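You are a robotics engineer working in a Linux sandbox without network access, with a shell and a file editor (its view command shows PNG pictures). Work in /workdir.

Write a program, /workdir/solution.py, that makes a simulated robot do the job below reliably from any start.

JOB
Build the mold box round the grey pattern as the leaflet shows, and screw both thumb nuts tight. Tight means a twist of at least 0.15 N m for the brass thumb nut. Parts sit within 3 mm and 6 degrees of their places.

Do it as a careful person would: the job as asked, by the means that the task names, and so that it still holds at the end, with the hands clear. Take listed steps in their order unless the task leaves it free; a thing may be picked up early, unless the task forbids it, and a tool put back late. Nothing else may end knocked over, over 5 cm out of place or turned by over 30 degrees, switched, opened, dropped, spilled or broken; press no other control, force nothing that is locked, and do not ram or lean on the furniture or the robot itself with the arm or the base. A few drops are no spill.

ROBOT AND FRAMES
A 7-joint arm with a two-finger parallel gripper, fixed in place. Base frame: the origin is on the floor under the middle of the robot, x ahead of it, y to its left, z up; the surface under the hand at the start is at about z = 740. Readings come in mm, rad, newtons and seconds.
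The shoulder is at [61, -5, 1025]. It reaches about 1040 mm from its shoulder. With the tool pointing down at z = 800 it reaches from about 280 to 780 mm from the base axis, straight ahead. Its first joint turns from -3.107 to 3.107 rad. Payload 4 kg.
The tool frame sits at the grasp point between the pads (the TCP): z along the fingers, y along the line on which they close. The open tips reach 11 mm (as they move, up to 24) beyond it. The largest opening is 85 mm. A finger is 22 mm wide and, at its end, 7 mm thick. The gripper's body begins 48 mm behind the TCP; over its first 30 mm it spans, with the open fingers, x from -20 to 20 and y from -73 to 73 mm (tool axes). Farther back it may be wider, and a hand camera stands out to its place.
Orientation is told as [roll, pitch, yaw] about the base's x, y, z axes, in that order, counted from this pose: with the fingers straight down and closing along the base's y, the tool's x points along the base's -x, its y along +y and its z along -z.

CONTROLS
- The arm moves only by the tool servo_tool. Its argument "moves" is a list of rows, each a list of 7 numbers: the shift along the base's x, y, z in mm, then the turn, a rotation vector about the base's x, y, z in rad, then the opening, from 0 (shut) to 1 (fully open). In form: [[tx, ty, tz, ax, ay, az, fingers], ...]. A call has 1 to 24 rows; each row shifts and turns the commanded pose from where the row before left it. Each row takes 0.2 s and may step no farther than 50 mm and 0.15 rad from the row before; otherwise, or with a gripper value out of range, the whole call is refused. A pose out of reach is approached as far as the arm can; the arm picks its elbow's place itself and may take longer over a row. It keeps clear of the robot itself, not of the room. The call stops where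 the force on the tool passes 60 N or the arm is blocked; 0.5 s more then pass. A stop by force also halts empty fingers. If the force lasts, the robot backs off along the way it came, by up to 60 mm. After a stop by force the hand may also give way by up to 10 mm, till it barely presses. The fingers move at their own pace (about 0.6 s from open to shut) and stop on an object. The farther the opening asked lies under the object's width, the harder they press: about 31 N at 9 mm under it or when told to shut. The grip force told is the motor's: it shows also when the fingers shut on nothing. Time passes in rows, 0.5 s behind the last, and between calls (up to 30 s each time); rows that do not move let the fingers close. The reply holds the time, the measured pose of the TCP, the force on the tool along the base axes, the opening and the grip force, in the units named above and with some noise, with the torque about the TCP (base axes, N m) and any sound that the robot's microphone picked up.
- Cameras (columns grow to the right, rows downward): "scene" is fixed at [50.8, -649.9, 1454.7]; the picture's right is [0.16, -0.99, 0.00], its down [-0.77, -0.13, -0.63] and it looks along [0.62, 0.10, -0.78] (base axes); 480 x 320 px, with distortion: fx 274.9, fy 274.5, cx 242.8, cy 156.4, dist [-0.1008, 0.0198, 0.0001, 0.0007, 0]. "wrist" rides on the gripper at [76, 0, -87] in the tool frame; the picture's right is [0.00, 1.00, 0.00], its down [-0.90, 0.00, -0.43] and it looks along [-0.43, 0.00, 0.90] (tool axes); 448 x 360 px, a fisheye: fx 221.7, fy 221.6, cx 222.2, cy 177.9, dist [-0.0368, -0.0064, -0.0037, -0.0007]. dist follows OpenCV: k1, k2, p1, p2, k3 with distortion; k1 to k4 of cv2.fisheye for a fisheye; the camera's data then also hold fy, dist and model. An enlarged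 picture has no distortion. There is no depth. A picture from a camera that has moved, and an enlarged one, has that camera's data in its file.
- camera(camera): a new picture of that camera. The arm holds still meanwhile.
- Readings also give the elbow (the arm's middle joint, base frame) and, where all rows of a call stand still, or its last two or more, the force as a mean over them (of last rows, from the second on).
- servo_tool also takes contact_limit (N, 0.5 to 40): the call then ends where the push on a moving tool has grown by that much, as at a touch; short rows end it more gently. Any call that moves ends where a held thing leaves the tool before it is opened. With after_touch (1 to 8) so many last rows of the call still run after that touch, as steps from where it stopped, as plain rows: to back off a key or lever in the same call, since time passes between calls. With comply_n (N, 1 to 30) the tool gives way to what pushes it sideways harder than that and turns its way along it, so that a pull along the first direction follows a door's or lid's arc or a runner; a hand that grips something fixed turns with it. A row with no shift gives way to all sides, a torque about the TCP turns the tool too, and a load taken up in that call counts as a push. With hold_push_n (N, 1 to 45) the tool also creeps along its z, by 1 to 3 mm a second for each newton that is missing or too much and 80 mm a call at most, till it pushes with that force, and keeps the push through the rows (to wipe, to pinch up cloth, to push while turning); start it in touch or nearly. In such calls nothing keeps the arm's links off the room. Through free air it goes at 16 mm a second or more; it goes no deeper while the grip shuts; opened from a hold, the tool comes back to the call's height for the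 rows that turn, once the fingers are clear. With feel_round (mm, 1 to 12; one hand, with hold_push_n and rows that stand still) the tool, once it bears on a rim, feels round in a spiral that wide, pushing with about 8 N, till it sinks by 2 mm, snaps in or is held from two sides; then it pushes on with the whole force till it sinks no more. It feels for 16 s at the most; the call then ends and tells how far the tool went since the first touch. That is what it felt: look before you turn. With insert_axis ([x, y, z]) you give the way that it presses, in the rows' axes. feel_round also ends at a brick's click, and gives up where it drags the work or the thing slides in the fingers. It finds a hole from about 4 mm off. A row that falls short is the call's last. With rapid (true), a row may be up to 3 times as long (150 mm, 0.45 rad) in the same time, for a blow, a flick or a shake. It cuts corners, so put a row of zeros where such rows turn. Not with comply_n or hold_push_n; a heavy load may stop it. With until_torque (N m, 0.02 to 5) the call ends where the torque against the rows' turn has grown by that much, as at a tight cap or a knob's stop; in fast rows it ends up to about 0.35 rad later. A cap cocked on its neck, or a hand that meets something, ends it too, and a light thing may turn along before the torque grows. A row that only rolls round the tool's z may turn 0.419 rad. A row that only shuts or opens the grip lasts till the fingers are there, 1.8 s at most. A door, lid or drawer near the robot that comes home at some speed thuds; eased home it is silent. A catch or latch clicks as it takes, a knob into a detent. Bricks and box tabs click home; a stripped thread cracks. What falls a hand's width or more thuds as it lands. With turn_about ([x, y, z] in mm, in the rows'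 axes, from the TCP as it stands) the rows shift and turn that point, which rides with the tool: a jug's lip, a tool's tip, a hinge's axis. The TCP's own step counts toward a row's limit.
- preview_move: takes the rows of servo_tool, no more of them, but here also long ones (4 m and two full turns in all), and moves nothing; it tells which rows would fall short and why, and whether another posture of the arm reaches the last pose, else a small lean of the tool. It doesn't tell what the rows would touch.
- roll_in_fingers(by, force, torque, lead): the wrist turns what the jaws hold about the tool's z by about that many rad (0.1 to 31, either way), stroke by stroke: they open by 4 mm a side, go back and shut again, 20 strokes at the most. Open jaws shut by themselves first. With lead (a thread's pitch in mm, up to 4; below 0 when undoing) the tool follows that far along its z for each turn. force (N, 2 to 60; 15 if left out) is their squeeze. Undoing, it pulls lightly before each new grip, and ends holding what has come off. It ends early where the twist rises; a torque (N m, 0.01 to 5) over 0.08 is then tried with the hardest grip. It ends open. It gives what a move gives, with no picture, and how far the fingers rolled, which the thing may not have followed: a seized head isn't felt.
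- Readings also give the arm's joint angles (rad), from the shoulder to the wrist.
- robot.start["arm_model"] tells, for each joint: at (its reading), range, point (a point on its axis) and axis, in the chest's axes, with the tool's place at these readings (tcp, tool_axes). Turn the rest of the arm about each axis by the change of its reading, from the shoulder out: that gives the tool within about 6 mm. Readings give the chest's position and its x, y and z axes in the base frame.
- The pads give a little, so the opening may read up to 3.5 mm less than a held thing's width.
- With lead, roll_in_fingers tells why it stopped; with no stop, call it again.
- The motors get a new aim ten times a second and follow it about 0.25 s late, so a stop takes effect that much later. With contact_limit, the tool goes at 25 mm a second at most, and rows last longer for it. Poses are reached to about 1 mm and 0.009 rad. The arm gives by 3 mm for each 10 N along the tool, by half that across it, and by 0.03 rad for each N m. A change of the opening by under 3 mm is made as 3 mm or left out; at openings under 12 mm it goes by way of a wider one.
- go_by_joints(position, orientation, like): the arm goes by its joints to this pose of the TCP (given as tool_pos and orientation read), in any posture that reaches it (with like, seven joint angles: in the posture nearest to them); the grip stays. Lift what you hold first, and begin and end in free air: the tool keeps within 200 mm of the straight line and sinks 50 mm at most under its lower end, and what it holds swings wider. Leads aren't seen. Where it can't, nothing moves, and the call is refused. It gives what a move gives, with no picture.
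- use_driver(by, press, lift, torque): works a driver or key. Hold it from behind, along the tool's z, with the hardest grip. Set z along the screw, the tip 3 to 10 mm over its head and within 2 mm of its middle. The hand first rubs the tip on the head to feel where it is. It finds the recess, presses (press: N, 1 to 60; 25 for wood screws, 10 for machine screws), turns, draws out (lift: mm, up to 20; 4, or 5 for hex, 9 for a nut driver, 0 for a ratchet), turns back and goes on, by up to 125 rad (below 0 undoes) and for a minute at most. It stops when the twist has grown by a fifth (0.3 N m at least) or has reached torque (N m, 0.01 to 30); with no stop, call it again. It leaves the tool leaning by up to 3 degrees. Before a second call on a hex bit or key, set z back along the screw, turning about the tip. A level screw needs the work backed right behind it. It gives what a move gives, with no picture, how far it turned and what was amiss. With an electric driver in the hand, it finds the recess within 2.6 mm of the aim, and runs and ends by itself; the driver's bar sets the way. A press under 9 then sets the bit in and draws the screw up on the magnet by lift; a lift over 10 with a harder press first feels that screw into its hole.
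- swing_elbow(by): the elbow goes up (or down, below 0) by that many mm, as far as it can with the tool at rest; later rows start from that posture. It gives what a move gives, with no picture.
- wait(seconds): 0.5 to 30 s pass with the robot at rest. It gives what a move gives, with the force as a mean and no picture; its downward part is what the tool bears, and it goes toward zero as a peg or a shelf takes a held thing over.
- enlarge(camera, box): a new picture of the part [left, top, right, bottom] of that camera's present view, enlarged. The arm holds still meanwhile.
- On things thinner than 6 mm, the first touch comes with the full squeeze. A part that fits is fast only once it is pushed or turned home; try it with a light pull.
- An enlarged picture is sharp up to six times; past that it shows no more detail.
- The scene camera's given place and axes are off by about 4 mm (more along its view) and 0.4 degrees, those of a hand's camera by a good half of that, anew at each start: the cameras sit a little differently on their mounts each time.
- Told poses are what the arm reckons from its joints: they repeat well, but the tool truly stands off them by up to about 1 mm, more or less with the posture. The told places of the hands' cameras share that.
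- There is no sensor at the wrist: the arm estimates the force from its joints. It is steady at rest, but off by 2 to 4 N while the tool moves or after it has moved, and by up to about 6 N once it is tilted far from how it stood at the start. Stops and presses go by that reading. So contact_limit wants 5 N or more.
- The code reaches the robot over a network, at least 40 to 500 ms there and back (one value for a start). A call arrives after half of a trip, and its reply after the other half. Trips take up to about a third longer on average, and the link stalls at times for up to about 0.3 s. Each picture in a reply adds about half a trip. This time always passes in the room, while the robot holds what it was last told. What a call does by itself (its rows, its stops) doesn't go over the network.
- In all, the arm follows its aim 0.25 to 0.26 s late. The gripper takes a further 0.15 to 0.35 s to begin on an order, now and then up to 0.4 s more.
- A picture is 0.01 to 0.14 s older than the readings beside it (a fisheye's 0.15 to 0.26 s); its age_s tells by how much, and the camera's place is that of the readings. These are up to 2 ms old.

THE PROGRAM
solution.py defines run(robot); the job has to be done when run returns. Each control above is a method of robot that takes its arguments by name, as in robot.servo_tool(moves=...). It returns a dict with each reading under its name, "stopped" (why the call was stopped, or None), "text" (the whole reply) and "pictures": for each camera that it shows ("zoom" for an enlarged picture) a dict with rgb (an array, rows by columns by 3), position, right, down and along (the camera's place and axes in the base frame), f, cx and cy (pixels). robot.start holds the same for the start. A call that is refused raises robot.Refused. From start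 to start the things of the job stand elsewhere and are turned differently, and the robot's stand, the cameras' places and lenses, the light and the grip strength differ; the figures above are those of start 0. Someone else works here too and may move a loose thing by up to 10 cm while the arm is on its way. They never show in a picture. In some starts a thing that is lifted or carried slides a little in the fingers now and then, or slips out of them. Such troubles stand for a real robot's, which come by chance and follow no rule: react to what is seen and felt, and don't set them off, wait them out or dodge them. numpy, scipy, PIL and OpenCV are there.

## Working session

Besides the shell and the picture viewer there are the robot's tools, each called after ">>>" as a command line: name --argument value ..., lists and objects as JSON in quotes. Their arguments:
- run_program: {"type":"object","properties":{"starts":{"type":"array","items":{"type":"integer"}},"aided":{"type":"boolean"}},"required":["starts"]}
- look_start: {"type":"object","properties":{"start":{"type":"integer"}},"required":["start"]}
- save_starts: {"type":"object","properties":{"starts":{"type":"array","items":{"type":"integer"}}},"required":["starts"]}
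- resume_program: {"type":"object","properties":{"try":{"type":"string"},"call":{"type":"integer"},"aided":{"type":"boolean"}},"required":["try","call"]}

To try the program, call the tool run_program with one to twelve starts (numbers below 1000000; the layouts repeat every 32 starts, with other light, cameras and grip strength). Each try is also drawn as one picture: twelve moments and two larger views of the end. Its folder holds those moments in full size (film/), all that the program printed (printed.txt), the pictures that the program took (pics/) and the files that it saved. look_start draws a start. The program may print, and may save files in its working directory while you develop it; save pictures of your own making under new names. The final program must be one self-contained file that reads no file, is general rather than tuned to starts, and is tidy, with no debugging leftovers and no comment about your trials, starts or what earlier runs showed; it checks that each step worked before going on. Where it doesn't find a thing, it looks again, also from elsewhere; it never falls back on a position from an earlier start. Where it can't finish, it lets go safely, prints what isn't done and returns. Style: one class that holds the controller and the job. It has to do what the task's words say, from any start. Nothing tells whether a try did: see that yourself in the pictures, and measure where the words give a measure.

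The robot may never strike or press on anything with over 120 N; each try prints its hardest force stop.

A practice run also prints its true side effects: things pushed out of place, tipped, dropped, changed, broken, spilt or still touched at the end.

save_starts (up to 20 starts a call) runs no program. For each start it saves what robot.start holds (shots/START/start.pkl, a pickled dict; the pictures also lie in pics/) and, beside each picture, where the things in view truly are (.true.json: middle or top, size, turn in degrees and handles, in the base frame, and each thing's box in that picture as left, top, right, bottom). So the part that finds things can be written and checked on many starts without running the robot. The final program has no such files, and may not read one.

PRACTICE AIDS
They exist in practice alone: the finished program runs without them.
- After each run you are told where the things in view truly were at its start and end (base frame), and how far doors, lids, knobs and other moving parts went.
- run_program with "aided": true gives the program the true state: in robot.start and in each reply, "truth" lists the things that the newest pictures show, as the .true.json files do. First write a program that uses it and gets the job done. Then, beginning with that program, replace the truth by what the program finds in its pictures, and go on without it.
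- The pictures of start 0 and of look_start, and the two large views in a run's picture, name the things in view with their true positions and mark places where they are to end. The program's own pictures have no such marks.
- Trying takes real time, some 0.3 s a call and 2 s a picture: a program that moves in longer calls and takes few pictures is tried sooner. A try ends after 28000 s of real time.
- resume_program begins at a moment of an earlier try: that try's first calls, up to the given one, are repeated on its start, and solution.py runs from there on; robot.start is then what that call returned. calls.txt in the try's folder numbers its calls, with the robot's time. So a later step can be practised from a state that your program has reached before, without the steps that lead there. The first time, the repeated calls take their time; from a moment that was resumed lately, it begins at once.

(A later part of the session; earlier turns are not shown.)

```bash
cd /workdir
mkdir -p parts; cat > parts/10_motion.py <<'E'
    # ------------------------------------------------------------------ the arm

    def take(self, reply):
        """Notes the readings of a reply."""
        self.reply = reply
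        self.at = self.pose(reply["tool_pos"], Rotation.from_euler("xyz", reply["orientation"]).as_matrix() @ DOWN)
        self.width = reply["grip_width"]
        return reply

    def attitude(self, tool):
        """A tool pose's lean (a rotation vector) and its heading about the vertical."""
        axis = np.cross(-UP, tool[:3, 2])
        lean = axis / max(np.linalg.norm(axis), 1e-9) * np.arccos(np.clip(-tool[2, 2], -1, 1))
        level = self.turn(-lean) @ tool[:3, :3] @ DOWN
        return lean, np.arctan2(level[1, 0], level[0, 0])

    def bearing(self, tool):
        """The direction in which the wrist lies from the shoulder."""
        wrist = tool[:3, 3] - self.hand_length * tool[:3, 2] - self.shoulder
        return np.arctan2(wrist[1], wrist[0])

    def roll(self, tool):
        """The last joint's place in its travel, 0 to 2 pi; at both ends the camera faces away from the robot."""
        return (self.attitude(tool)[1] - self.bearing(tool)) % TURN

    def stretch(self, tool):
        """How far the wrist is from the shoulder, less the arm's length."""
        return np.linalg.norm(tool[:3, 3] - self.hand_length * tool[:3, 2] - self.shoulder) - self.arm_length

    def upright(self, point, roll):
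        """The tool pointing down at a point."""
        tool = self.pose(point, DOWN)
        return self.pose(point, self.turn(UP * (self.bearing(tool) + roll)) @ DOWN)

    def within_reach(self, tool, spare=12.0):
        """The pose, leaning outward just enough for the arm to reach it."""
        out = self.unit(np.cross(tool[:3, 3] - self.shoulder, UP))
        for angle in np.arange(0, 0.9, 0.004):
            leaning = self.pose(tool[:3, 3], self.turn(out * angle) @ tool[:3, :3])
            if self.stretch(leaning) <= -spare:
                break
        return leaning

    def follow(self, path, rest=0, **options):
        """Runs the tool through the poses, one to a row. Tells whether it got to the end."""
        path = list(path) + [path[-1]] * rest
        for first in range(0, len(path), 24):
            part, rows, before = path[first:first + 24], [], self.aim
            for tool in part:
                turn = Rotation.from_matrix(tool[:3, :3] @ before[:3, :3].T).as_rotvec()
                rows.append([float(v) for v in (*(tool[:3, 3] - before[:3, 3]), *turn, self.opening)])
                before = tool
            start, self.aim = self.aim, part[-1]
            reply = self.take(self.robot.servo_tool(moves=rows, **options))
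            stop = reply["stopped"] or ""
            if "row's line" in stop:
                way = self.unit(self.aim[:3, 3] - start[:3, 3])
                self.aim = self.shifted(start, way * (way @ (self.at[:3, 3] - start[:3, 3])))
            elif stop or "out of reach" in reply["text"]:
                self.aim = self.at
            else:
                continue
            return False
        return True

    def line(self, goal, step=40.0, swing=0.13, start=None):
        """Poses on the straight way to the goal."""
        start = self.aim if start is None else start
        shift = goal[:3, 3] - start[:3, 3]
        turn = Rotation.from_matrix(goal[:3, :3] @ start[:3, :3].T).as_rotvec()
        count = int(max(np.linalg.norm(shift) / step, np.linalg.norm(turn) / swing)) + 1
        return [self.pose(start[:3, 3] + shift * s, self.turn(turn * s) @ start[:3, :3])
                for s in np.arange(1, count + 1) / count]

    def route(self, start, goal, height, step=40.0, swing=0.13):
        """Poses on the way up to a height, across and down; the wrist turns within its travel."""
        (lean0, yaw0), (lean1, _) = self.attitude(start), self.attitude(goal)
        roll = self.roll(start)
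        if start is self.aim:
            roll += TURN * np.round((self.reply["joint angles"][6] + np.pi - roll) / TURN)
        yaw1 = yaw0 + self.roll(goal) - roll + self.bearing(goal) - self.bearing(start)
        a, b = (np.r_[tool[:2, 3], max(tool[2, 3], height)] for tool in (start, goal))
        across = [self.within_reach(self.pose(a + (b - a) * s, self.turn(lean0 + (lean1 - lean0) * s)
                                              @ self.turn(UP * (yaw0 + (yaw1 - yaw0) * s)) @ DOWN))
                  for s in np.linspace(0, 1, 161)]
        fine = (self.line(across[0], 4, 0.015, start) + across + self.line(goal, 4, 0.015, across[-1]))
        path = [start]
        for tool, ahead in zip(fine, fine[1:]):
            gap, angle = self.apart(path[-1], ahead)
            if gap > step or angle > swing or (tool is across[0] and start[2, 3] < height - 3):
                path.append(tool)
        return path[1:] + [goal]

    def travel(self, goal, height=None, rest=2):
        """Takes the hand to a pose over everything on the table."""
        height = self.table + CARRY if height is None else height
        step = 30.0 if self.held else 44.0
        for _ in range(3):
            arrived = self.follow(self.route(self.aim, goal, height, step), rest)
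            gap, angle = self.apart(self.at, goal)
            if arrived and gap < 2.5 and angle < 0.02:
                return
            self.check_held()
            if self.reply["stopped"]:
                self.aim = self.at
                self.follow(self.line(self.within_reach(self.shifted(self.at, UP * 25))))
            elif not arrived:
                self.straighten()
            else:
                self.aim = self.at
        raise RuntimeError("the arm did not get to where it should")

    def straighten(self):
        """Brings the elbow back over the line from the shoulder to the hand."""
        self.take(self.robot.swing_elbow(by=300))
        self.aim = self.at

    def fingers(self, width):
        """Sets the opening and lets the fingers get there."""
        self.opening = float(np.clip(width / 85.0, 0, 1))
        self.follow([self.aim], 1)

    def feel(self, shift, force=6.0, step=2.0):
        """Moves straight until something is touched. Tells whether it was."""
        return not self.follow(self.line(self.shifted(self.aim, shift), step), contact_limit=force)

    def align(self, goal, within=0.25):
        """Brings the tool to a pose more finely than a single move does; each hop overcomes the dead band."""
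        bias = np.zeros(3)
        for _ in range(4):
            aim = self.shifted(goal, bias)
            hop = self.pose(aim[:3, 3] + UP * 2.5, self.turn(UP * 0.024) @ aim[:3, :3])
            if not self.follow(self.line(hop, 20) + [aim], 2):
                self.check_held()
                raise RuntimeError("the hand was stopped while lining up")
            error = self.at[:3, 3] - goal[:3, 3]
            if np.linalg.norm(error[:2]) < within:
                return
            bias -= error * (0.7 if np.linalg.norm(error) < 1 else 1)

    # ------------------------------------------------------------------ the hand's camera

    def eye(self, tool, mount=None):
        """The camera's pose for a tool pose."""
        return tool @ self.lens @ self.nudge(self.mount if mount is None else mount)

    def picture(self, points, margin=12.0):
        """An enlarged picture that takes in the points, with the tool pose that it was taken from."""
        eye, fisheye = self.eye(self.at), self.robot.start["pictures"]["wrist"]
        pixels = self.project(dict(fisheye, eye=eye), points)
        rows, columns = fisheye["rgb"].shape[:2]
        low, high = pixels.min(0), pixels.max(0)
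        half = np.clip((high - low).max() / 2 + margin, 37, 150)
        u, v = np.clip((low + high) / 2, half, [columns - half, rows - half])
        view = self.robot.enlarge(camera="wrist", box=[int(u - half), int(v - half), int(u + half), int(v + half)])
        view = dict(view["pictures"]["zoom"], width=self.width)
        view["tool"] = self.pose(self.at[:3, 3], self.told(view)[:3, :3] @ self.lens[:3, :3].T)
        view["eye"] = self.eye(view["tool"])
        return view

    def look_at(self, point, radius, distance, roll, slant=0.3):
        """Takes a picture of what lies round a point, seen clear of the fingers at that slant to the tool."""
        ray = np.array([-np.sin(slant), 0, np.cos(slant)])
        tool = self.upright(point, roll)
        for angle in np.arange(0, 0.9, 0.02):
            axes = self.turn(self.unit(np.cross(point - self.shoulder, UP)) * angle) @ tool[:3, :3]
            goal = self.pose(point - axes @ (self.lens[:3, 3] + ray * distance), axes)
            if self.stretch(goal) < -20:
                break
        self.travel(goal, self.table + CLEAR)
        return self.picture(point + radius * self.ring(8) @ axes.T, 0)
E
cat > parts/05_tools.py <<'E'
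    # ------------------------------------------------------------------ geometry

    @staticmethod
    def unit(vector):
        return vector / np.maximum(np.linalg.norm(vector, axis=-1, keepdims=True), 1e-12)

    @staticmethod
    def turn(vector):
        return cv2.Rodrigues(np.array(vector, float))[0]

    @staticmethod
    def pose(point, axes=np.eye(3)):
        pose = np.eye(4)
        pose[:3, :3], pose[:3, 3] = axes, point
        return pose

    @staticmethod
    def carried(pose, points):
        return points @ pose[:3, :3].T + pose[:3, 3]

    @staticmethod
    def ring(count, phase=0.0):
        angles = phase + np.arange(count) * TURN / count
        return np.c_[np.cos(angles), np.sin(angles), np.zeros(count)]

    @staticmethod
    def apart(a, b):
        """The distance and the angle between two poses."""
        cosine = (np.trace(a[:3, :3].T @ b[:3, :3]) - 1) / 2
        return np.linalg.norm(a[:3, 3] - b[:3, 3]), np.arccos(np.clip(cosine, -1, 1))

    def shifted(self, pose, shift):
        return self.pose(pose[:3, 3] + shift, pose[:3, :3])

    def nudge(self, change):
        return self.pose(change[:3], self.turn(change[3:]))

    def told(self, picture):
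        """A camera's pose as the robot tells it."""
        axes = np.array([picture["right"], picture["down"], picture["along"]], float).T
        return self.pose(picture["position"], Rotation.from_matrix(axes).as_matrix())

    @staticmethod
    def project(view, points):
        """The pixels at which a view shows the points."""
        x, y, z = ((points - view["eye"][:3, 3]) @ view["eye"][:3, :3]).T
        k = view.get("dist", np.zeros(5))
        if view.get("model") == "fisheye":
            radius = np.hypot(x, y) + 1e-9
            angle = np.arctan2(radius, z)
            scale = angle * np.polyval([k[3], k[2], k[1], k[0], 1], angle ** 2) / radius
        else:
            scale = 1 / np.maximum(z, 1e-3)
            square = np.minimum((x * x + y * y) * scale ** 2, 4)
            scale = scale * (1 + k[0] * square + k[1] * square ** 2)
        return np.c_[view["cx"] + view["f"] * x * scale, view["cy"] + view.get("fy", view["f"]) * y * scale]

E
cat > parts/00_head.py <<'E'
"""Builds the mold box of the leaflet: pattern, blue walls, orange walls, clamp bar, thumb nuts, pouring cone.

Lengths are in mm and angles in rad; a pose is a 4 x 4 matrix in the robot's base frame.
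"""
import cv2
import numpy as np
from scipy.spatial.transform import Rotation

TURN = 2 * np.pi
UP = np.array([0.0, 0.0, 1.0])
DOWN = np.diag([-1.0, 1.0, -1.0])      # the tool's axes at orientation [0, 0, 0]

TABLE = 740.0                          # the table's height, until it has been felt
BOARD = 9.0                            # the project board's thickness
CLEAR = 130.0                          # height over the table at which the empty hand clears everything
CARRY = 165.0                          # the same with a part in it


class MoldBoxBuilder:
    def __init__(self, robot):
        self.robot = robot
        self.take(robot.start)
        self.aim = self.at
        self.opening = min(1.0, self.width / 85.0)
        self.held = None
        self.table = TABLE
        arm = robot.start["arm_model"]
        joints = np.array(arm["point"])
        self.shoulder = np.array(robot.start["chest position"]) + [*joints[0, :2], joints[1, 2]]
        self.arm_length = np.linalg.norm(joints[3] - joints[1]) + np.linalg.norm(joints[5] - joints[3])
        self.hand_length = np.linalg.norm(arm["tcp"] - joints[5])
        self.lens = np.linalg.inv(self.at) @ self.told(robot.start["pictures"]["wrist"])
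        self.mount = np.zeros(6)

    def check_held(self):
        pass

E
cat > build.sh <<'E'
cd /workdir; cat parts/*.py > mold.py
E
sh build.sh; cat > solution.py <<'E'
import sys,os,time,pickle; sys.path.insert(0,'/workdir')
from mold import *
np.set_printoptions(precision=2,suppress=True,linewidth=200)
def run(robot):
    print('begin',time.strftime('%H:%M:%S'))
    m=MoldBoxBuilder(robot); T=robot.start['truth']; V=[]
    rng=np.random.default_rng(1)
    get=lambda n:[np.array(t['centre']) for t in T if n in t['name']]
    B=get('mold base')[0]*[1,1,0]+[0,0,765]
    def add(name,v): V.append(dict(v,name=name))
    out=m.unit((B-m.shoulder)*[1,1,0]); side=np.cross(UP,out)
    m.travel(m.upright(B-out*170+side*60+UP*300,np.pi/2))
    p=robot.camera(camera='wrist')['pictures']['wrist']; add('fish',dict(p,tool=m.at,eye=m.told(p),width=m.width))
    for x,y in ((-170,-240),(-170,0),(-170,240),(70,240),(70,0),(70,-240)):
        add('over',m.look_at(B+out*x+side*y-UP*12,175,370,np.pi/2,0.14))
    for r,d in ((np.pi/2,250),(np.pi,250),(1.5*np.pi,250)):
        add('base',m.look_at(B,110,d,r,0.3))
    for n in ('pattern','cone','nut'):
        for X in get(n):
            for r in (1.5*np.pi,np.pi*1.1):
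                add(n,m.look_at(X+rng.normal(size=3)*[3,3,0],48 if n=='pattern' else 36,195,r,0.4))
    add('bar',m.look_at(get('bar')[0],105,240,np.pi*1.5,0.3))
    add('blue',m.look_at(get('blue')[0],75,220,np.pi*1.3,0.4))
    add('orange',m.look_at(get('orange')[0],75,220,np.pi*1.2,0.4))
    pickle.dump(dict(views=V,truth=T,start=robot.start),open('views.pkl','wb'))
    r=robot.preview_move(moves=[[0,0,10,0,0,0,1],[0,0,0,0,0,.5,1]]); print(r['text'][:150],list(r))
    r=robot.preview_move(moves=[[0,0,10,0,0,0,1],[0,0,600,0,0,.5,1]]); print(r['text'][:300])
    print('end',time.strftime('%H:%M:%S'),m.reply['t'],m.arm_length,m.hand_length)
E
```

```text
(no output)
```

>>> run_program --starts '[2,8]' --aided true

```text
start 2: the program ran to its end; ended at 75 s after 46 calls; force stops 0; side effects: none; picture: runs/010_start2/film.png
truly, at the start (base frame, mm): grooved mold base middle [638.0, 20.0, 789.0], turned -90.0 degrees; grey hexagon pattern middle [477.0, 241.0, 748.0], turned 149.0 degrees; blue mold wall middle [638.0, 210.0, 771.0], turned -90.0 degrees; orange mold wall middle [663.0, -135.0, 771.0], turned 0.0 degrees; blue mold wall middle [703.0, 210.0, 771.0], turned -90.0 degrees; orange mold wall middle [663.0, -197.0, 771.0], turned 0.0 degrees; black clamp bar middle [765.0, 5.0, 754.0], turned -112.0 degrees; white pouring cone middle [490.0, -39.0, 752.0], turned 44.0 degrees; brass thumb nut middle [504.0, 156.0, 756.0], turned 79.0 degrees; brass thumb nut middle [497.0, -134.0, 752.0], turned 60.0 degrees; brown project board middle [668.0, 20.0, 750.0], turned -90.0 degrees
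truly, at the end (base frame, mm): grooved mold base middle [638.0, 20.0, 789.0], turned -90.0 degrees; grey hexagon pattern middle [477.0, 241.0, 748.0], turned 149.0 degrees; blue mold wall middle [638.0, 210.0, 771.0], turned -90.0 degrees; orange mold wall middle [663.0, -135.0, 771.0], turned 0.0 degrees; blue mold wall middle [703.0, 210.0, 771.0], turned -90.0 degrees; orange mold wall middle [663.0, -197.0, 771.0], turned 0.0 degrees; black clamp bar middle [765.0, 5.0, 754.0], turned -112.0 degrees; white pouring cone middle [490.0, -39.0, 752.0], turned 44.0 degrees; brass thumb nut middle [504.0, 156.0, 756.0], turned 79.0 degrees; brass thumb nut middle [497.0, -134.0, 752.0], turned 60.0 degrees; brown project board middle [668.0, 20.0, 750.0], turned -90.0 degrees; leaflet middle [947.0, -13.0, 873.0], turned -90.0 degrees
truly, parts that move: brown kit box inner wall turns from 90 (shut) to 0 (open) degrees: -0 at the start, -0 to -0 on the way, -0 at the end; brown kit box left front ear turns from 90 (shut) to 0 (open) degrees: -0 at the start, -0 to -0 on the way, -0 at the end
begin 21:23:54
every row is in reach ['stopped', 'text', 'every row is in reach', 'truth', 'pictures']
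would fall short: row 2 (row 2: joint 6 at its end (1 is at the shoulder); short by 394.0 mm and 0.332 rad; no clear posture reaches the last pose from here)
end 21:24:34 74.6 735.2582946395042 309.50042003202515

start 8: the program ran to its end; ended at 82 s after 47 calls; force stops 0; side effects: none; picture: runs/010_start8/film.png
truly, at the start (base frame, mm): grooved mold base middle [430.0, -472.0, 789.0], turned -135.0 degrees; grey hexagon pattern middle [431.0, -288.0, 757.0], turned 57.0 degrees; blue mold wall middle [564.0, -338.0, 771.0], turned -135.0 degrees; orange mold wall middle [338.0, -600.0, 771.0], turned -45.0 degrees; blue mold wall middle [610.0, -384.0, 771.0], turned -135.0 degrees; orange mold wall middle [294.0, -643.0, 771.0], turned -45.0 degrees; black clamp bar middle [515.0, -557.0, 754.0], turned -135.0 degrees; white pouring cone middle [184.0, -614.0, 767.0], turned 2.0 degrees; brass thumb nut middle [299.0, -426.0, 756.0], turned 94.0 degrees; brass thumb nut middle [175.0, -518.0, 754.0], turned -138.0 degrees; small red hexagon middle [702.0, -94.0, 748.0], turned -135.0 degrees; brown kit box left front ear middle [800.0, 14.0, 741.0], turned to -0.0 degrees (shut 90.0, open 0.0); black packet middle [762.0, -162.0, 749.0], turned -132.0 degrees; brown kit box inner wall middle [839.0, -106.0, 741.0], turned to -0.0 degrees (shut 90.0, open 0.0); brown kit box wall top middle [859.0, -85.0, 741.0], turned to -0.0 degrees (shut 90.0, open 0.0); brown kit box front wall middle [880.0, -65.0, 741.0], turned to -0.0 degrees (shut 90.0, open 0.0)
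truly, at the end (base frame, mm): grooved mold base middle [430.0, -472.0, 789.0], turned -135.0 degrees; grey hexagon pattern middle [431.0, -288.0, 757.0], turned 57.0 degrees; blue mold wall middle [564.0, -338.0, 771.0], turned -135.0 degrees; orange mold wall middle [338.0, -600.0, 771.0], turned -45.0 degrees; blue mold wall middle [610.0, -384.0, 771.0], turned -135.0 degrees; orange mold wall middle [294.0, -643.0, 771.0], turned -45.0 degrees; black clamp bar middle [515.0, -557.0, 754.0], turned -135.0 degrees; white pouring cone middle [184.0, -614.0, 767.0], turned 2.0 degrees; brass thumb nut middle [299.0, -426.0, 756.0], turned 94.0 degrees; brass thumb nut middle [175.0, -518.0, 754.0], turned -138.0 degrees; brown project board middle [451.0, -494.0, 750.0], turned -135.0 degrees; leaflet middle [647.0, -695.0, 873.0], turned -134.0 degrees
truly, parts that move: brown kit box left front ear turns from 90 (shut) to 0 (open) degrees: -0 at the start, -0 to -0 on the way, -0 at the end; brown kit box inner wall turns from 90 (shut) to 0 (open) degrees: -0 at the start, -0 to -0 on the way, -0 at the end; brown kit box wall top turns from 90 (shut) to 0 (open) degrees: -0 at the start, -0 to -0 on the way, -0 at the end; brown kit box front wall turns from 90 (shut) to 0 (open) degrees: -0 at the start, -0 to -0 on the way, -0 at the end
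begin 21:23:53
every row is in reach ['stopped', 'text', 'every row is in reach', 'truth', 'pictures']
would fall short: row 2 (row 2: joint 4 at its end (1 is at the shoulder); short by 474.0 mm and 0.384 rad; no clear posture reaches the last pose from here)
end 21:24:38 81.3 735.1773252329227 309.50016155084637
```

```bash
cd /workdir && ls && cat parts/00_head.py parts/05_tools.py parts/10_motion.py && cat solution.py
```

```text
__pycache__
build.sh
cal0.npy
exp_hard.py
g1.py
g2.py
geo.py
lib.py
mold.py
mont.py
parts
pics
runs
shots
solution.py
start0
tr.py
"""Builds the mold box of the leaflet: pattern, blue walls, orange walls, clamp bar, thumb nuts, pouring cone.

Lengths are in mm and angles in rad; a pose is a 4 x 4 matrix in the robot's base frame.
"""
import cv2
import numpy as np
from scipy.spatial.transform import Rotation

TURN = 2 * np.pi
UP = np.array([0.0, 0.0, 1.0])
DOWN = np.diag([-1.0, 1.0, -1.0])      # the tool's axes at orientation [0, 0, 0]

TABLE = 740.0                          # the table's height, until it has been felt
BOARD = 9.0                            # the project board's thickness
CLEAR = 130.0                          # height over the table at which the empty hand clears everything
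CARRY = 165.0                          # the same with a part in it


class MoldBoxBuilder:
    def __init__(self, robot):
        self.robot = robot
        self.take(robot.start)
        self.aim = self.at
        self.opening = min(1.0, self.width / 85.0)
        self.held = None
        self.table = TABLE
        arm = robot.start["arm_model"]
        joints = np.array(arm["point"])
        self.shoulder = np.array(robot.start["chest position"]) + [*joints[0, :2], joints[1, 2]]
        self.arm_length = np.linalg.norm(joints[3] - joints[1]) + np.linalg.norm(joints[5] - joints[3])
        self.hand_length = np.linalg.norm(arm["tcp"] - joints[5])
        self.lens = np.linalg.inv(self.at) @ self.told(robot.start["pictures"]["wrist"])
        self.mount = np.zeros(6)

    def check_held(self):
        pass

    # ------------------------------------------------------------------ geometry

    @staticmethod
    def unit(vector):
        return vector / np.maximum(np.linalg.norm(vector, axis=-1, keepdims=True), 1e-12)

    @staticmethod
    def turn(vector):
        return cv2.Rodrigues(np.array(vector, float))[0]

    @staticmethod
    def pose(point, axes=np.eye(3)):
        pose = np.eye(4)
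        pose[:3, :3], pose[:3, 3] = axes, point
        return pose

    @staticmethod
    def carried(pose, points):
        return points @ pose[:3, :3].T + pose[:3, 3]

    @staticmethod
    def ring(count, phase=0.0):
        angles = phase + np.arange(count) * TURN / count
        return np.c_[np.cos(angles), np.sin(angles), np.zeros(count)]

    @staticmethod
    def apart(a, b):
        """The distance and the angle between two poses."""
        cosine = (np.trace(a[:3, :3].T @ b[:3, :3]) - 1) / 2
        return np.linalg.norm(a[:3, 3] - b[:3, 3]), np.arccos(np.clip(cosine, -1, 1))

    def shifted(self, pose, shift):
        return self.pose(pose[:3, 3] + shift, pose[:3, :3])

    def nudge(self, change):
        return self.pose(change[:3], self.turn(change[3:]))

    def told(self, picture):
        """A camera's pose as the robot tells it."""
        axes = np.array([picture["right"], picture["down"], picture["along"]], float).T
        return self.pose(picture["position"], Rotation.from_matrix(axes).as_matrix())

    @staticmethod
    def project(view, points):
        """The pixels at which a view shows the points."""
        x, y, z = ((points - view["eye"][:3, 3]) @ view["eye"][:3, :3]).T
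        k = view.get("dist", np.zeros(5))
        if view.get("model") == "fisheye":
            radius = np.hypot(x, y) + 1e-9
            angle = np.arctan2(radius, z)
            scale = angle * np.polyval([k[3], k[2], k[1], k[0], 1], angle ** 2) / radius
        else:
            scale = 1 / np.maximum(z, 1e-3)
            square = np.minimum((x * x + y * y) * scale ** 2, 4)
            scale = scale * (1 + k[0] * square + k[1] * square ** 2)
        return np.c_[view["cx"] + view["f"] * x * scale, view["cy"] + view.get("fy", view["f"]) * y * scale]

    # ------------------------------------------------------------------ the arm

    def take(self, reply):
        """Notes the readings of a reply."""
        self.reply = reply
        self.at = self.pose(reply["tool_pos"], Rotation.from_euler("xyz", reply["orientation"]).as_matrix() @ DOWN)
        self.width = reply["grip_width"]
        return reply

    def attitude(self, tool):
        """A tool pose's lean (a rotation vector) and its heading about the vertical."""
        axis = np.cross(-UP, tool[:3, 2])
        lean = axis / max(np.linalg.norm(axis), 1e-9) * np.arccos(np.clip(-tool[2, 2], -1, 1))
        level = self.turn(-lean) @ tool[:3, :3] @ DOWN
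        return lean, np.arctan2(level[1, 0], level[0, 0])

    def bearing(self, tool):
        """The direction in which the wrist lies from the shoulder."""
        wrist = tool[:3, 3] - self.hand_length * tool[:3, 2] - self.shoulder
        return np.arctan2(wrist[1], wrist[0])

    def roll(self, tool):
        """The last joint's place in its travel, 0 to 2 pi; at both ends the camera faces away from the robot."""
        return (self.attitude(tool)[1] - self.bearing(tool)) % TURN

    def stretch(self, tool):
        """How far the wrist is from the shoulder, less the arm's length."""
        return np.linalg.norm(tool[:3, 3] - self.hand_length * tool[:3, 2] - self.shoulder) - self.arm_length

    def upright(self, point, roll):
        """The tool pointing down at a point."""
        tool = self.pose(point, DOWN)
        return self.pose(point, self.turn(UP * (self.bearing(tool) + roll)) @ DOWN)

    def within_reach(self, tool, spare=12.0):
        """The pose, leaning outward just enough for the arm to reach it."""
        out = self.unit(np.cross(tool[:3, 3] - self.shoulder, UP))
        for angle in np.arange(0, 0.9, 0.004):
            leaning = self.pose(tool[:3, 3], self.turn(out * angle) @ tool[:3, :3])
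            if self.stretch(leaning) <= -spare:
                break
        return leaning

    def follow(self, path, rest=0, **options):
        """Runs the tool through the poses, one to a row. Tells whether it got to the end."""
        path = list(path) + [path[-1]] * rest
        for first in range(0, len(path), 24):
            part, rows, before = path[first:first + 24], [], self.aim
            for tool in part:
                turn = Rotation.from_matrix(tool[:3, :3] @ before[:3, :3].T).as_rotvec()
                rows.append([float(v) for v in (*(tool[:3, 3] - before[:3, 3]), *turn, self.opening)])
                before = tool
            start, self.aim = self.aim, part[-1]
            reply = self.take(self.robot.servo_tool(moves=rows, **options))
            stop = reply["stopped"] or ""
            if "row's line" in stop:
                way = self.unit(self.aim[:3, 3] - start[:3, 3])
                self.aim = self.shifted(start, way * (way @ (self.at[:3, 3] - start[:3, 3])))
            elif stop or "out of reach" in reply["text"]:
                self.aim = self.at
            else:
                continue
            return False
        return True

    def line(self, goal, step=40.0, swing=0.13, start=None):
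        """Poses on the straight way to the goal."""
        start = self.aim if start is None else start
        shift = goal[:3, 3] - start[:3, 3]
        turn = Rotation.from_matrix(goal[:3, :3] @ start[:3, :3].T).as_rotvec()
        count = int(max(np.linalg.norm(shift) / step, np.linalg.norm(turn) / swing)) + 1
        return [self.pose(start[:3, 3] + shift * s, self.turn(turn * s) @ start[:3, :3])
                for s in np.arange(1, count + 1) / count]

    def route(self, start, goal, height, step=40.0, swing=0.13):
        """Poses on the way up to a height, across and down; the wrist turns within its travel."""
        (lean0, yaw0), (lean1, _) = self.attitude(start), self.attitude(goal)
        roll = self.roll(start)
        if start is self.aim:
            roll += TURN * np.round((self.reply["joint angles"][6] + np.pi - roll) / TURN)
        yaw1 = yaw0 + self.roll(goal) - roll + self.bearing(goal) - self.bearing(start)
        a, b = (np.r_[tool[:2, 3], max(tool[2, 3], height)] for tool in (start, goal))
        across = [self.within_reach(self.pose(a + (b - a) * s, self.turn(lean0 + (lean1 - lean0) * s)
                                              @ self.turn(UP * (yaw0 + (yaw1 - yaw0) * s)) @ DOWN))
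                  for s in np.linspace(0, 1, 161)]
        fine = (self.line(across[0], 4, 0.015, start) + across + self.line(goal, 4, 0.015, across[-1]))
        path = [start]
        for tool, ahead in zip(fine, fine[1:]):
            gap, angle = self.apart(path[-1], ahead)
            if gap > step or angle > swing or (tool is across[0] and start[2, 3] < height - 3):
                path.append(tool)
        return path[1:] + [goal]

    def travel(self, goal, height=None, rest=2):
        """Takes the hand to a pose over everything on the table."""
        height = self.table + CARRY if height is None else height
        step = 30.0 if self.held else 44.0
        for _ in range(3):
            arrived = self.follow(self.route(self.aim, goal, height, step), rest)
            gap, angle = self.apart(self.at, goal)
            if arrived and gap < 2.5 and angle < 0.02:
                return
            self.check_held()
            if self.reply["stopped"]:
                self.aim = self.at
                self.follow(self.line(self.within_reach(self.shifted(self.at, UP * 25))))
            elif not arrived:
                self.straighten()
            else:
                self.aim = self.at
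        raise RuntimeError("the arm did not get to where it should")

    def straighten(self):
        """Brings the elbow back over the line from the shoulder to the hand."""
        self.take(self.robot.swing_elbow(by=300))
        self.aim = self.at

    def fingers(self, width):
        """Sets the opening and lets the fingers get there."""
        self.opening = float(np.clip(width / 85.0, 0, 1))
        self.follow([self.aim], 1)

    def feel(self, shift, force=6.0, step=2.0):
        """Moves straight until something is touched. Tells whether it was."""
        return not self.follow(self.line(self.shifted(self.aim, shift), step), contact_limit=force)

    def align(self, goal, within=0.25):
        """Brings the tool to a pose more finely than a single move does; each hop overcomes the dead band."""
        bias = np.zeros(3)
        for _ in range(4):
            aim = self.shifted(goal, bias)
            hop = self.pose(aim[:3, 3] + UP * 2.5, self.turn(UP * 0.024) @ aim[:3, :3])
            if not self.follow(self.line(hop, 20) + [aim], 2):
                self.check_held()
                raise RuntimeError("the hand was stopped while lining up")
            error = self.at[:3, 3] - goal[:3, 3]
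            if np.linalg.norm(error[:2]) < within:
                return
            bias -= error * (0.7 if np.linalg.norm(error) < 1 else 1)

    # ------------------------------------------------------------------ the hand's camera

    def eye(self, tool, mount=None):
        """The camera's pose for a tool pose."""
        return tool @ self.lens @ self.nudge(self.mount if mount is None else mount)

    def picture(self, points, margin=12.0):
        """An enlarged picture that takes in the points, with the tool pose that it was taken from."""
        eye, fisheye = self.eye(self.at), self.robot.start["pictures"]["wrist"]
        pixels = self.project(dict(fisheye, eye=eye), points)
        rows, columns = fisheye["rgb"].shape[:2]
        low, high = pixels.min(0), pixels.max(0)
        half = np.clip((high - low).max() / 2 + margin, 37, 150)
        u, v = np.clip((low + high) / 2, half, [columns - half, rows - half])
        view = self.robot.enlarge(camera="wrist", box=[int(u - half), int(v - half), int(u + half), int(v + half)])
        view = dict(view["pictures"]["zoom"], width=self.width)
        view["tool"] = self.pose(self.at[:3, 3], self.told(view)[:3, :3] @ self.lens[:3, :3].T)
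        view["eye"] = self.eye(view["tool"])
        return view

    def look_at(self, point, radius, distance, roll, slant=0.3):
        """Takes a picture of what lies round a point, seen clear of the fingers at that slant to the tool."""
        ray = np.array([-np.sin(slant), 0, np.cos(slant)])
        tool = self.upright(point, roll)
        for angle in np.arange(0, 0.9, 0.02):
            axes = self.turn(self.unit(np.cross(point - self.shoulder, UP)) * angle) @ tool[:3, :3]
            goal = self.pose(point - axes @ (self.lens[:3, 3] + ray * distance), axes)
            if self.stretch(goal) < -20:
                break
        self.travel(goal, self.table + CLEAR)
        return self.picture(point + radius * self.ring(8) @ axes.T, 0)
import sys,os,time,pickle; sys.path.insert(0,'/workdir')
from mold import *
np.set_printoptions(precision=2,suppress=True,linewidth=200)
def run(robot):
    print('begin',time.strftime('%H:%M:%S'))
    m=MoldBoxBuilder(robot); T=robot.start['truth']; V=[]
    rng=np.random.default_rng(1)
    get=lambda n:[np.array(t['centre']) for t in T if n in t['name']]
    B=get('mold base')[0]*[1,1,0]+[0,0,765]
    def add(name,v): V.append(dict(v,name=name))
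    out=m.unit((B-m.shoulder)*[1,1,0]); side=np.cross(UP,out)
    m.travel(m.upright(B-out*170+side*60+UP*300,np.pi/2))
    p=robot.camera(camera='wrist')['pictures']['wrist']; add('fish',dict(p,tool=m.at,eye=m.told(p),width=m.width))
    for x,y in ((-170,-240),(-170,0),(-170,240),(70,240),(70,0),(70,-240)):
        add('over',m.look_at(B+out*x+side*y-UP*12,175,370,np.pi/2,0.14))
    for r,d in ((np.pi/2,250),(np.pi,250),(1.5*np.pi,250)):
        add('base',m.look_at(B,110,d,r,0.3))
    for n in ('pattern','cone','nut'):
        for X in get(n):
            for r in (1.5*np.pi,np.pi*1.1):
                add(n,m.look_at(X+rng.normal(size=3)*[3,3,0],48 if n=='pattern' else 36,195,r,0.4))
    add('bar',m.look_at(get('bar')[0],105,240,np.pi*1.5,0.3))
    add('blue',m.look_at(get('blue')[0],75,220,np.pi*1.3,0.4))
    add('orange',m.look_at(get('orange')[0],75,220,np.pi*1.2,0.4))
    pickle.dump(dict(views=V,truth=T,start=robot.start),open('views.pkl','wb'))
    r=robot.preview_move(moves=[[0,0,10,0,0,0,1],[0,0,0,0,0,.5,1]]); print(r['text'][:150],list(r))
    r=robot.preview_move(moves=[[0,0,10,0,0,0,1],[0,0,600,0,0,.5,1]]); print(r['text'][:300])
    print('end',time.strftime('%H:%M:%S'),m.reply['t'],m.arm_length,m.hand_length)
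```

```bash
cd /workdir; cat geo.py; cat mont.py; cat lib.py; ls runs; ls runs/010_start2
```

```text
from lib import *
from scipy.optimize import least_squares
from scipy.ndimage import map_coordinates
np.set_printoptions(precision=2,suppress=True,linewidth=200)
V=pickle.load(open('runs/006_start0/views.pkl','rb'))
def camd(v,d):
    C=np.array([v['right'],v['down'],v['along']]).T
    C2=C@rv(d[3:]*1e-3)
    return dict(v,position=v['position']+C@d[:3],right=C2[:,0],down=C2[:,1],along=C2[:,2])
def seg(a,b,n=None,m=.1):
    a,b=np.array(a,float),np.array(b,float); n=n or 8
    t=np.linspace(m,1-m,n)[:,None]; return np.c_[a+(b-a)*t,np.tile((b-a)/np.linalg.norm(b-a),(n,1))]
def circ(c,r,n=24,a0=0,a1=2*np.pi):
    a=np.linspace(a0,a1,n,endpoint=False); return np.c_[c[0]+r*np.cos(a),c[1]+r*np.sin(a),a*0+c[2],-np.sin(a),np.cos(a),a*0]
def search(v,E,rng):
    u=project(v,E[:,:3]); t=project(v,E[:,:3]+E[:,3:]*.1)-u; t/=np.linalg.norm(t,axis=1)[:,None]; n=np.c_[-t[:,1],t[:,0]]
    s=np.arange(-rng-1,rng+1.01,.5); im=cv2.GaussianBlur(v['rgb'].astype(np.float32),(0,0),.7)
    P=0
    for k in (-1.5,0,1.5):
        q=(u[:,None]+n[:,None]*s[None,:,None]+t[:,None]*k).astype(np.float32)
        P=P+cv2.remap(im,q[...,0],q[...,1],cv2.INTER_CUBIC,borderMode=cv2.BORDER_REPLICATE)/3
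    g=np.linalg.norm(P[:,2:]-P[:,:-2],axis=2); s=s[1:-1]
    i=np.clip(g.argmax(1),1,len(s)-2); r=np.arange(len(u)); a,b,c=g[r,i-1],g[r,i],g[r,i+1]
    off=s[i]+.5*np.clip(.5*(a-c)/(a-2*b+c-1e-9),-1,1)
    ok=(b>4)&(b>=a)&(b>=c)&(u.min(1)>3)&(u.max(1)<445)
    return u+n*off[:,None],n,ok
def fit(views,model,x0,ranges=(10,6,3,2,1.5),prior=None):
    x=np.array(x0,float)
    for rng in ranges:
        M=[search(*model(x,i,v),rng) for i,v in enumerate(views)]
        def res(x):
            o=[]
            for i,v in enumerate(views):
                w,E=model(x,i,v); q,n,ok=M[i]; o.append(((project(w,E[:,:3])-q)*n).sum(1)[ok])
            if prior is not None: o.append((x-x0)/prior)
            return np.concatenate(o)
        r=least_squares(res,x,loss='cauchy',f_scale=max(.3,rng/5),max_nfev=12); x=r.x
    print('median px',np.median(np.abs(r.fun)),len(r.fun))
    return x
def draw(views,model,x,out,cols=4,sc=1):
    T=[]
    for i,v in enumerate(views):
        w,E=model(x,i,v); im=cv2.resize(v['rgb'],None,fx=sc,fy=sc,interpolation=cv2.INTER_CUBIC)
        for q in project(w,E[:,:3]): cv2.circle(im,tuple(int(round(((k+.5)*sc-.5)*16)) for k in q),14,(0,255,0),-1,cv2.LINE_AA,4)
        T.append(im)
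    while len(T)%cols: T.append(T[0]*0)
    cv2.imwrite(out,np.vstack([np.hstack(T[k:k+cols]) for k in range(0,len(T),cols)])[...,::-1])
def place(E,p,R): return np.c_[E[:,:3]@R.T+p,E[:,3:]@R.T]
def ortho(v,O,A,B,lo,hi,res):
    x=np.arange(lo[0],hi[0],res);y=np.arange(lo[1],hi[1],res); X,Y=np.meshgrid(x,y)
    u=project(v,O+X.reshape(-1,1)*A+Y.reshape(-1,1)*B).astype(np.float32).reshape(*X.shape,2)
    return cv2.remap(v['rgb'],u[...,0],u[...,1],cv2.INTER_CUBIC)
import sys
from PIL import Image, ImageDraw
def mont(files,out,cols=3,scale=1.0,label=True):
    ims=[Image.open(f).convert('RGB') for f in files]
    ims=[i.resize((int(i.width*scale),int(i.height*scale)),Image.BICUBIC) for i in ims]
    w=max(i.width for i in ims);h=max(i.height for i in ims)
    rows=(len(ims)+cols-1)//cols
    M=Image.new('RGB',(w*cols,h*rows))
    for k,i in enumerate(ims):
        if label: ImageDraw.Draw(i).text((2,2),'/'.join(files[k].split('/')[-3:]),fill=(255,0,255))
        M.paste(i,((k%cols)*w,(k//cols)*h))
    M.save(out)
if __name__=='__main__':
    mont(sys.argv[4:],sys.argv[1],int(sys.argv[2]),float(sys.argv[3]))
import numpy as np, cv2
from scipy.spatial.transform import Rotation as Rot
R0=np.diag([-1.,1,-1])
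def rz(a): return Rot.from_euler('z',a).as_matrix()
def rv(v): return Rot.from_rotvec(v).as_matrix()
def project(p,X):
    X=np.atleast_2d(X)-np.array(p['position'])
    c=X@np.array([p['right'],p['down'],p['along']]).T
    fy=p.get('fy',p['f'])
    if p.get('model')=='fisheye':
        r=np.hypot(c[:,0],c[:,1])+1e-9; th=np.arctan2(r,c[:,2]); k=p['dist']
        d=th*(1+k[0]*th**2+k[1]*th**4+k[2]*th**6+k[3]*th**8)
        x,y=c[:,0]/r*d,c[:,1]/r*d
    else:
        x,y=c[:,0]/c[:,2],c[:,1]/c[:,2]
        if p.get('model')=='radial':
            k=p['dist'];r2=x*x+y*y;s=1+k[0]*r2+k[1]*r2**2
            x,y=x*s+2*k[2]*x*y+k[3]*(r2+2*x*x),y*s+k[2]*(r2+2*y*y)+2*k[3]*x*y
    return np.c_[p['f']*x+p['cx'],fy*y+p['cy']]
class Arm:
    def __init__(s,robot):
        s.r=robot; s.take(robot.start); s.g=s.last['grip_width']/85.1; s.g=min(s.g,1)
        s.truth=robot.start.get('truth')
    def take(s,r):
        if 'tool_pos' in r:
            s.last=r; s.p=np.array(r['tool_pos']); s.R=Rot.from_euler('xyz',r['orientation']).as_matrix()@R0
        return r
    def move(s,p=None,R=None,g=None,step=40,turn=0.14,hold=0,**kw):
        p=s.p if p is None else np.array(p,float); R=s.R if R is None else R
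        if g is not None: s.g=g
        d=p-s.p; w=Rot.from_matrix(R@s.R.T).as_rotvec()
        n=max(1,int(np.ceil(max(np.linalg.norm(d)/step,np.linalg.norm(w)/turn))))
        rows=[[*(d/n),*(w/n),s.g]]*n+[[0,0,0,0,0,0,s.g]]*hold
        for i in range(0,len(rows),24):
            r=s.take(s.r.servo_tool(moves=[[float(x) for x in q] for q in rows[i:i+24]],**kw))
            if r['stopped']: print('STOP',r['stopped']); break
        return r
    def zoom(s,X,half,cam='wrist'):
        pic=s.r.camera(camera=cam)['pictures'][cam]
        u=project(pic,X)[0]
        return s.r.enlarge(camera=cam,box=[int(u[0]-half*1.244),int(u[1]-half),int(u[0]+half*1.244),int(u[1]+half)])
import pickle
class Arm2(Arm):
    def __init__(s,robot):
        super().__init__(robot); s.cp=s.p.copy(); s.cR=s.R.copy(); s.views=[]
    def move(s,p=None,R=None,g=None,step=45,turn=0.14,hold=0,**kw):
        p=s.cp if p is None else np.array(p,float); R=s.cR if R is None else R
        if g is not None: s.g=g
        d=p-s.cp; w=Rot.from_matrix(R@s.cR.T).as_rotvec()
        n=max(1,int(np.ceil(max(np.linalg.norm(d)/step,np.linalg.norm(w)/turn))))
        rows=[[*(d/n),*(w/n),s.g]]*n+[[0,0,0,0,0,0,s.g]]*hold
        for i in range(0,len(rows),24):
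            r=s.take(s.r.servo_tool(moves=[[float(x) for x in q] for q in rows[i:i+24]],**kw))
            if r['stopped']: break
        s.cp,s.cR=p,R
        if r['stopped'] or np.linalg.norm(s.p-p)>4:
            print('STOP',r['stopped'],s.p,p.round(1),r['text'][-300:] if not r['stopped'] else ''); s.cp=s.p.copy()
            if Rot.from_matrix(s.R@R.T).magnitude()>.02: s.cR=s.R.copy()
        return r
    def shot(s,X,half,name):
        C=s.R@np.array([[0,1,0],[-.903,0,-.43],[-.43,0,.903]]).T
        pic=dict(s.r.start['pictures']['wrist'],position=s.p+s.R@[75.6,0,-87.7],right=C[:,0],down=C[:,1],along=C[:,2])
        u=project(pic,X)[0]
        z=s.r.enlarge(camera='wrist',box=[int(max(0,u[0]-half)),int(max(0,u[1]-half)),int(min(448,u[0]+half)),int(min(360,u[1]+half))])['pictures']['zoom']
        s.views.append(dict(z,name=name,tp=s.p.copy(),tR=s.R.copy(),q=s.last['joint angles'],w=s.last['grip_width']))
        pickle.dump(s.views,open('views.pkl','wb'))
class Arm3(Arm2):
    def __init__(s,robot):
        super().__init__(robot)
        y=s.last['orientation'][2]; az=np.arctan2(s.p[1],s.p[0]-60); j=s.last['joint angles'][6]
        s.yaw=y+2*np.pi*np.round((j+np.pi+az-y)/(2*np.pi))
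    def turn(s,p,yaw):
        az=np.arctan2(p[1],p[0]-60); yaw=az+(yaw-az)%(2*np.pi)
        n=int(np.ceil(abs(yaw-s.yaw)/2.8+1e-6)); p0=s.cp.copy(); y0=s.yaw
        for k in range(1,n+1): s.move(p0+(np.array(p)-p0)*k/n,rz(y0+(yaw-y0)*k/n)@R0)
        s.yaw=yaw
002_start0
003_start0
004_start0
005_start0
006_start0
007_start9
008_start9
009_start9
010_start2
010_start8
calls.txt
film
film.png
pics
printed.txt
solution.py
views.pkl
```

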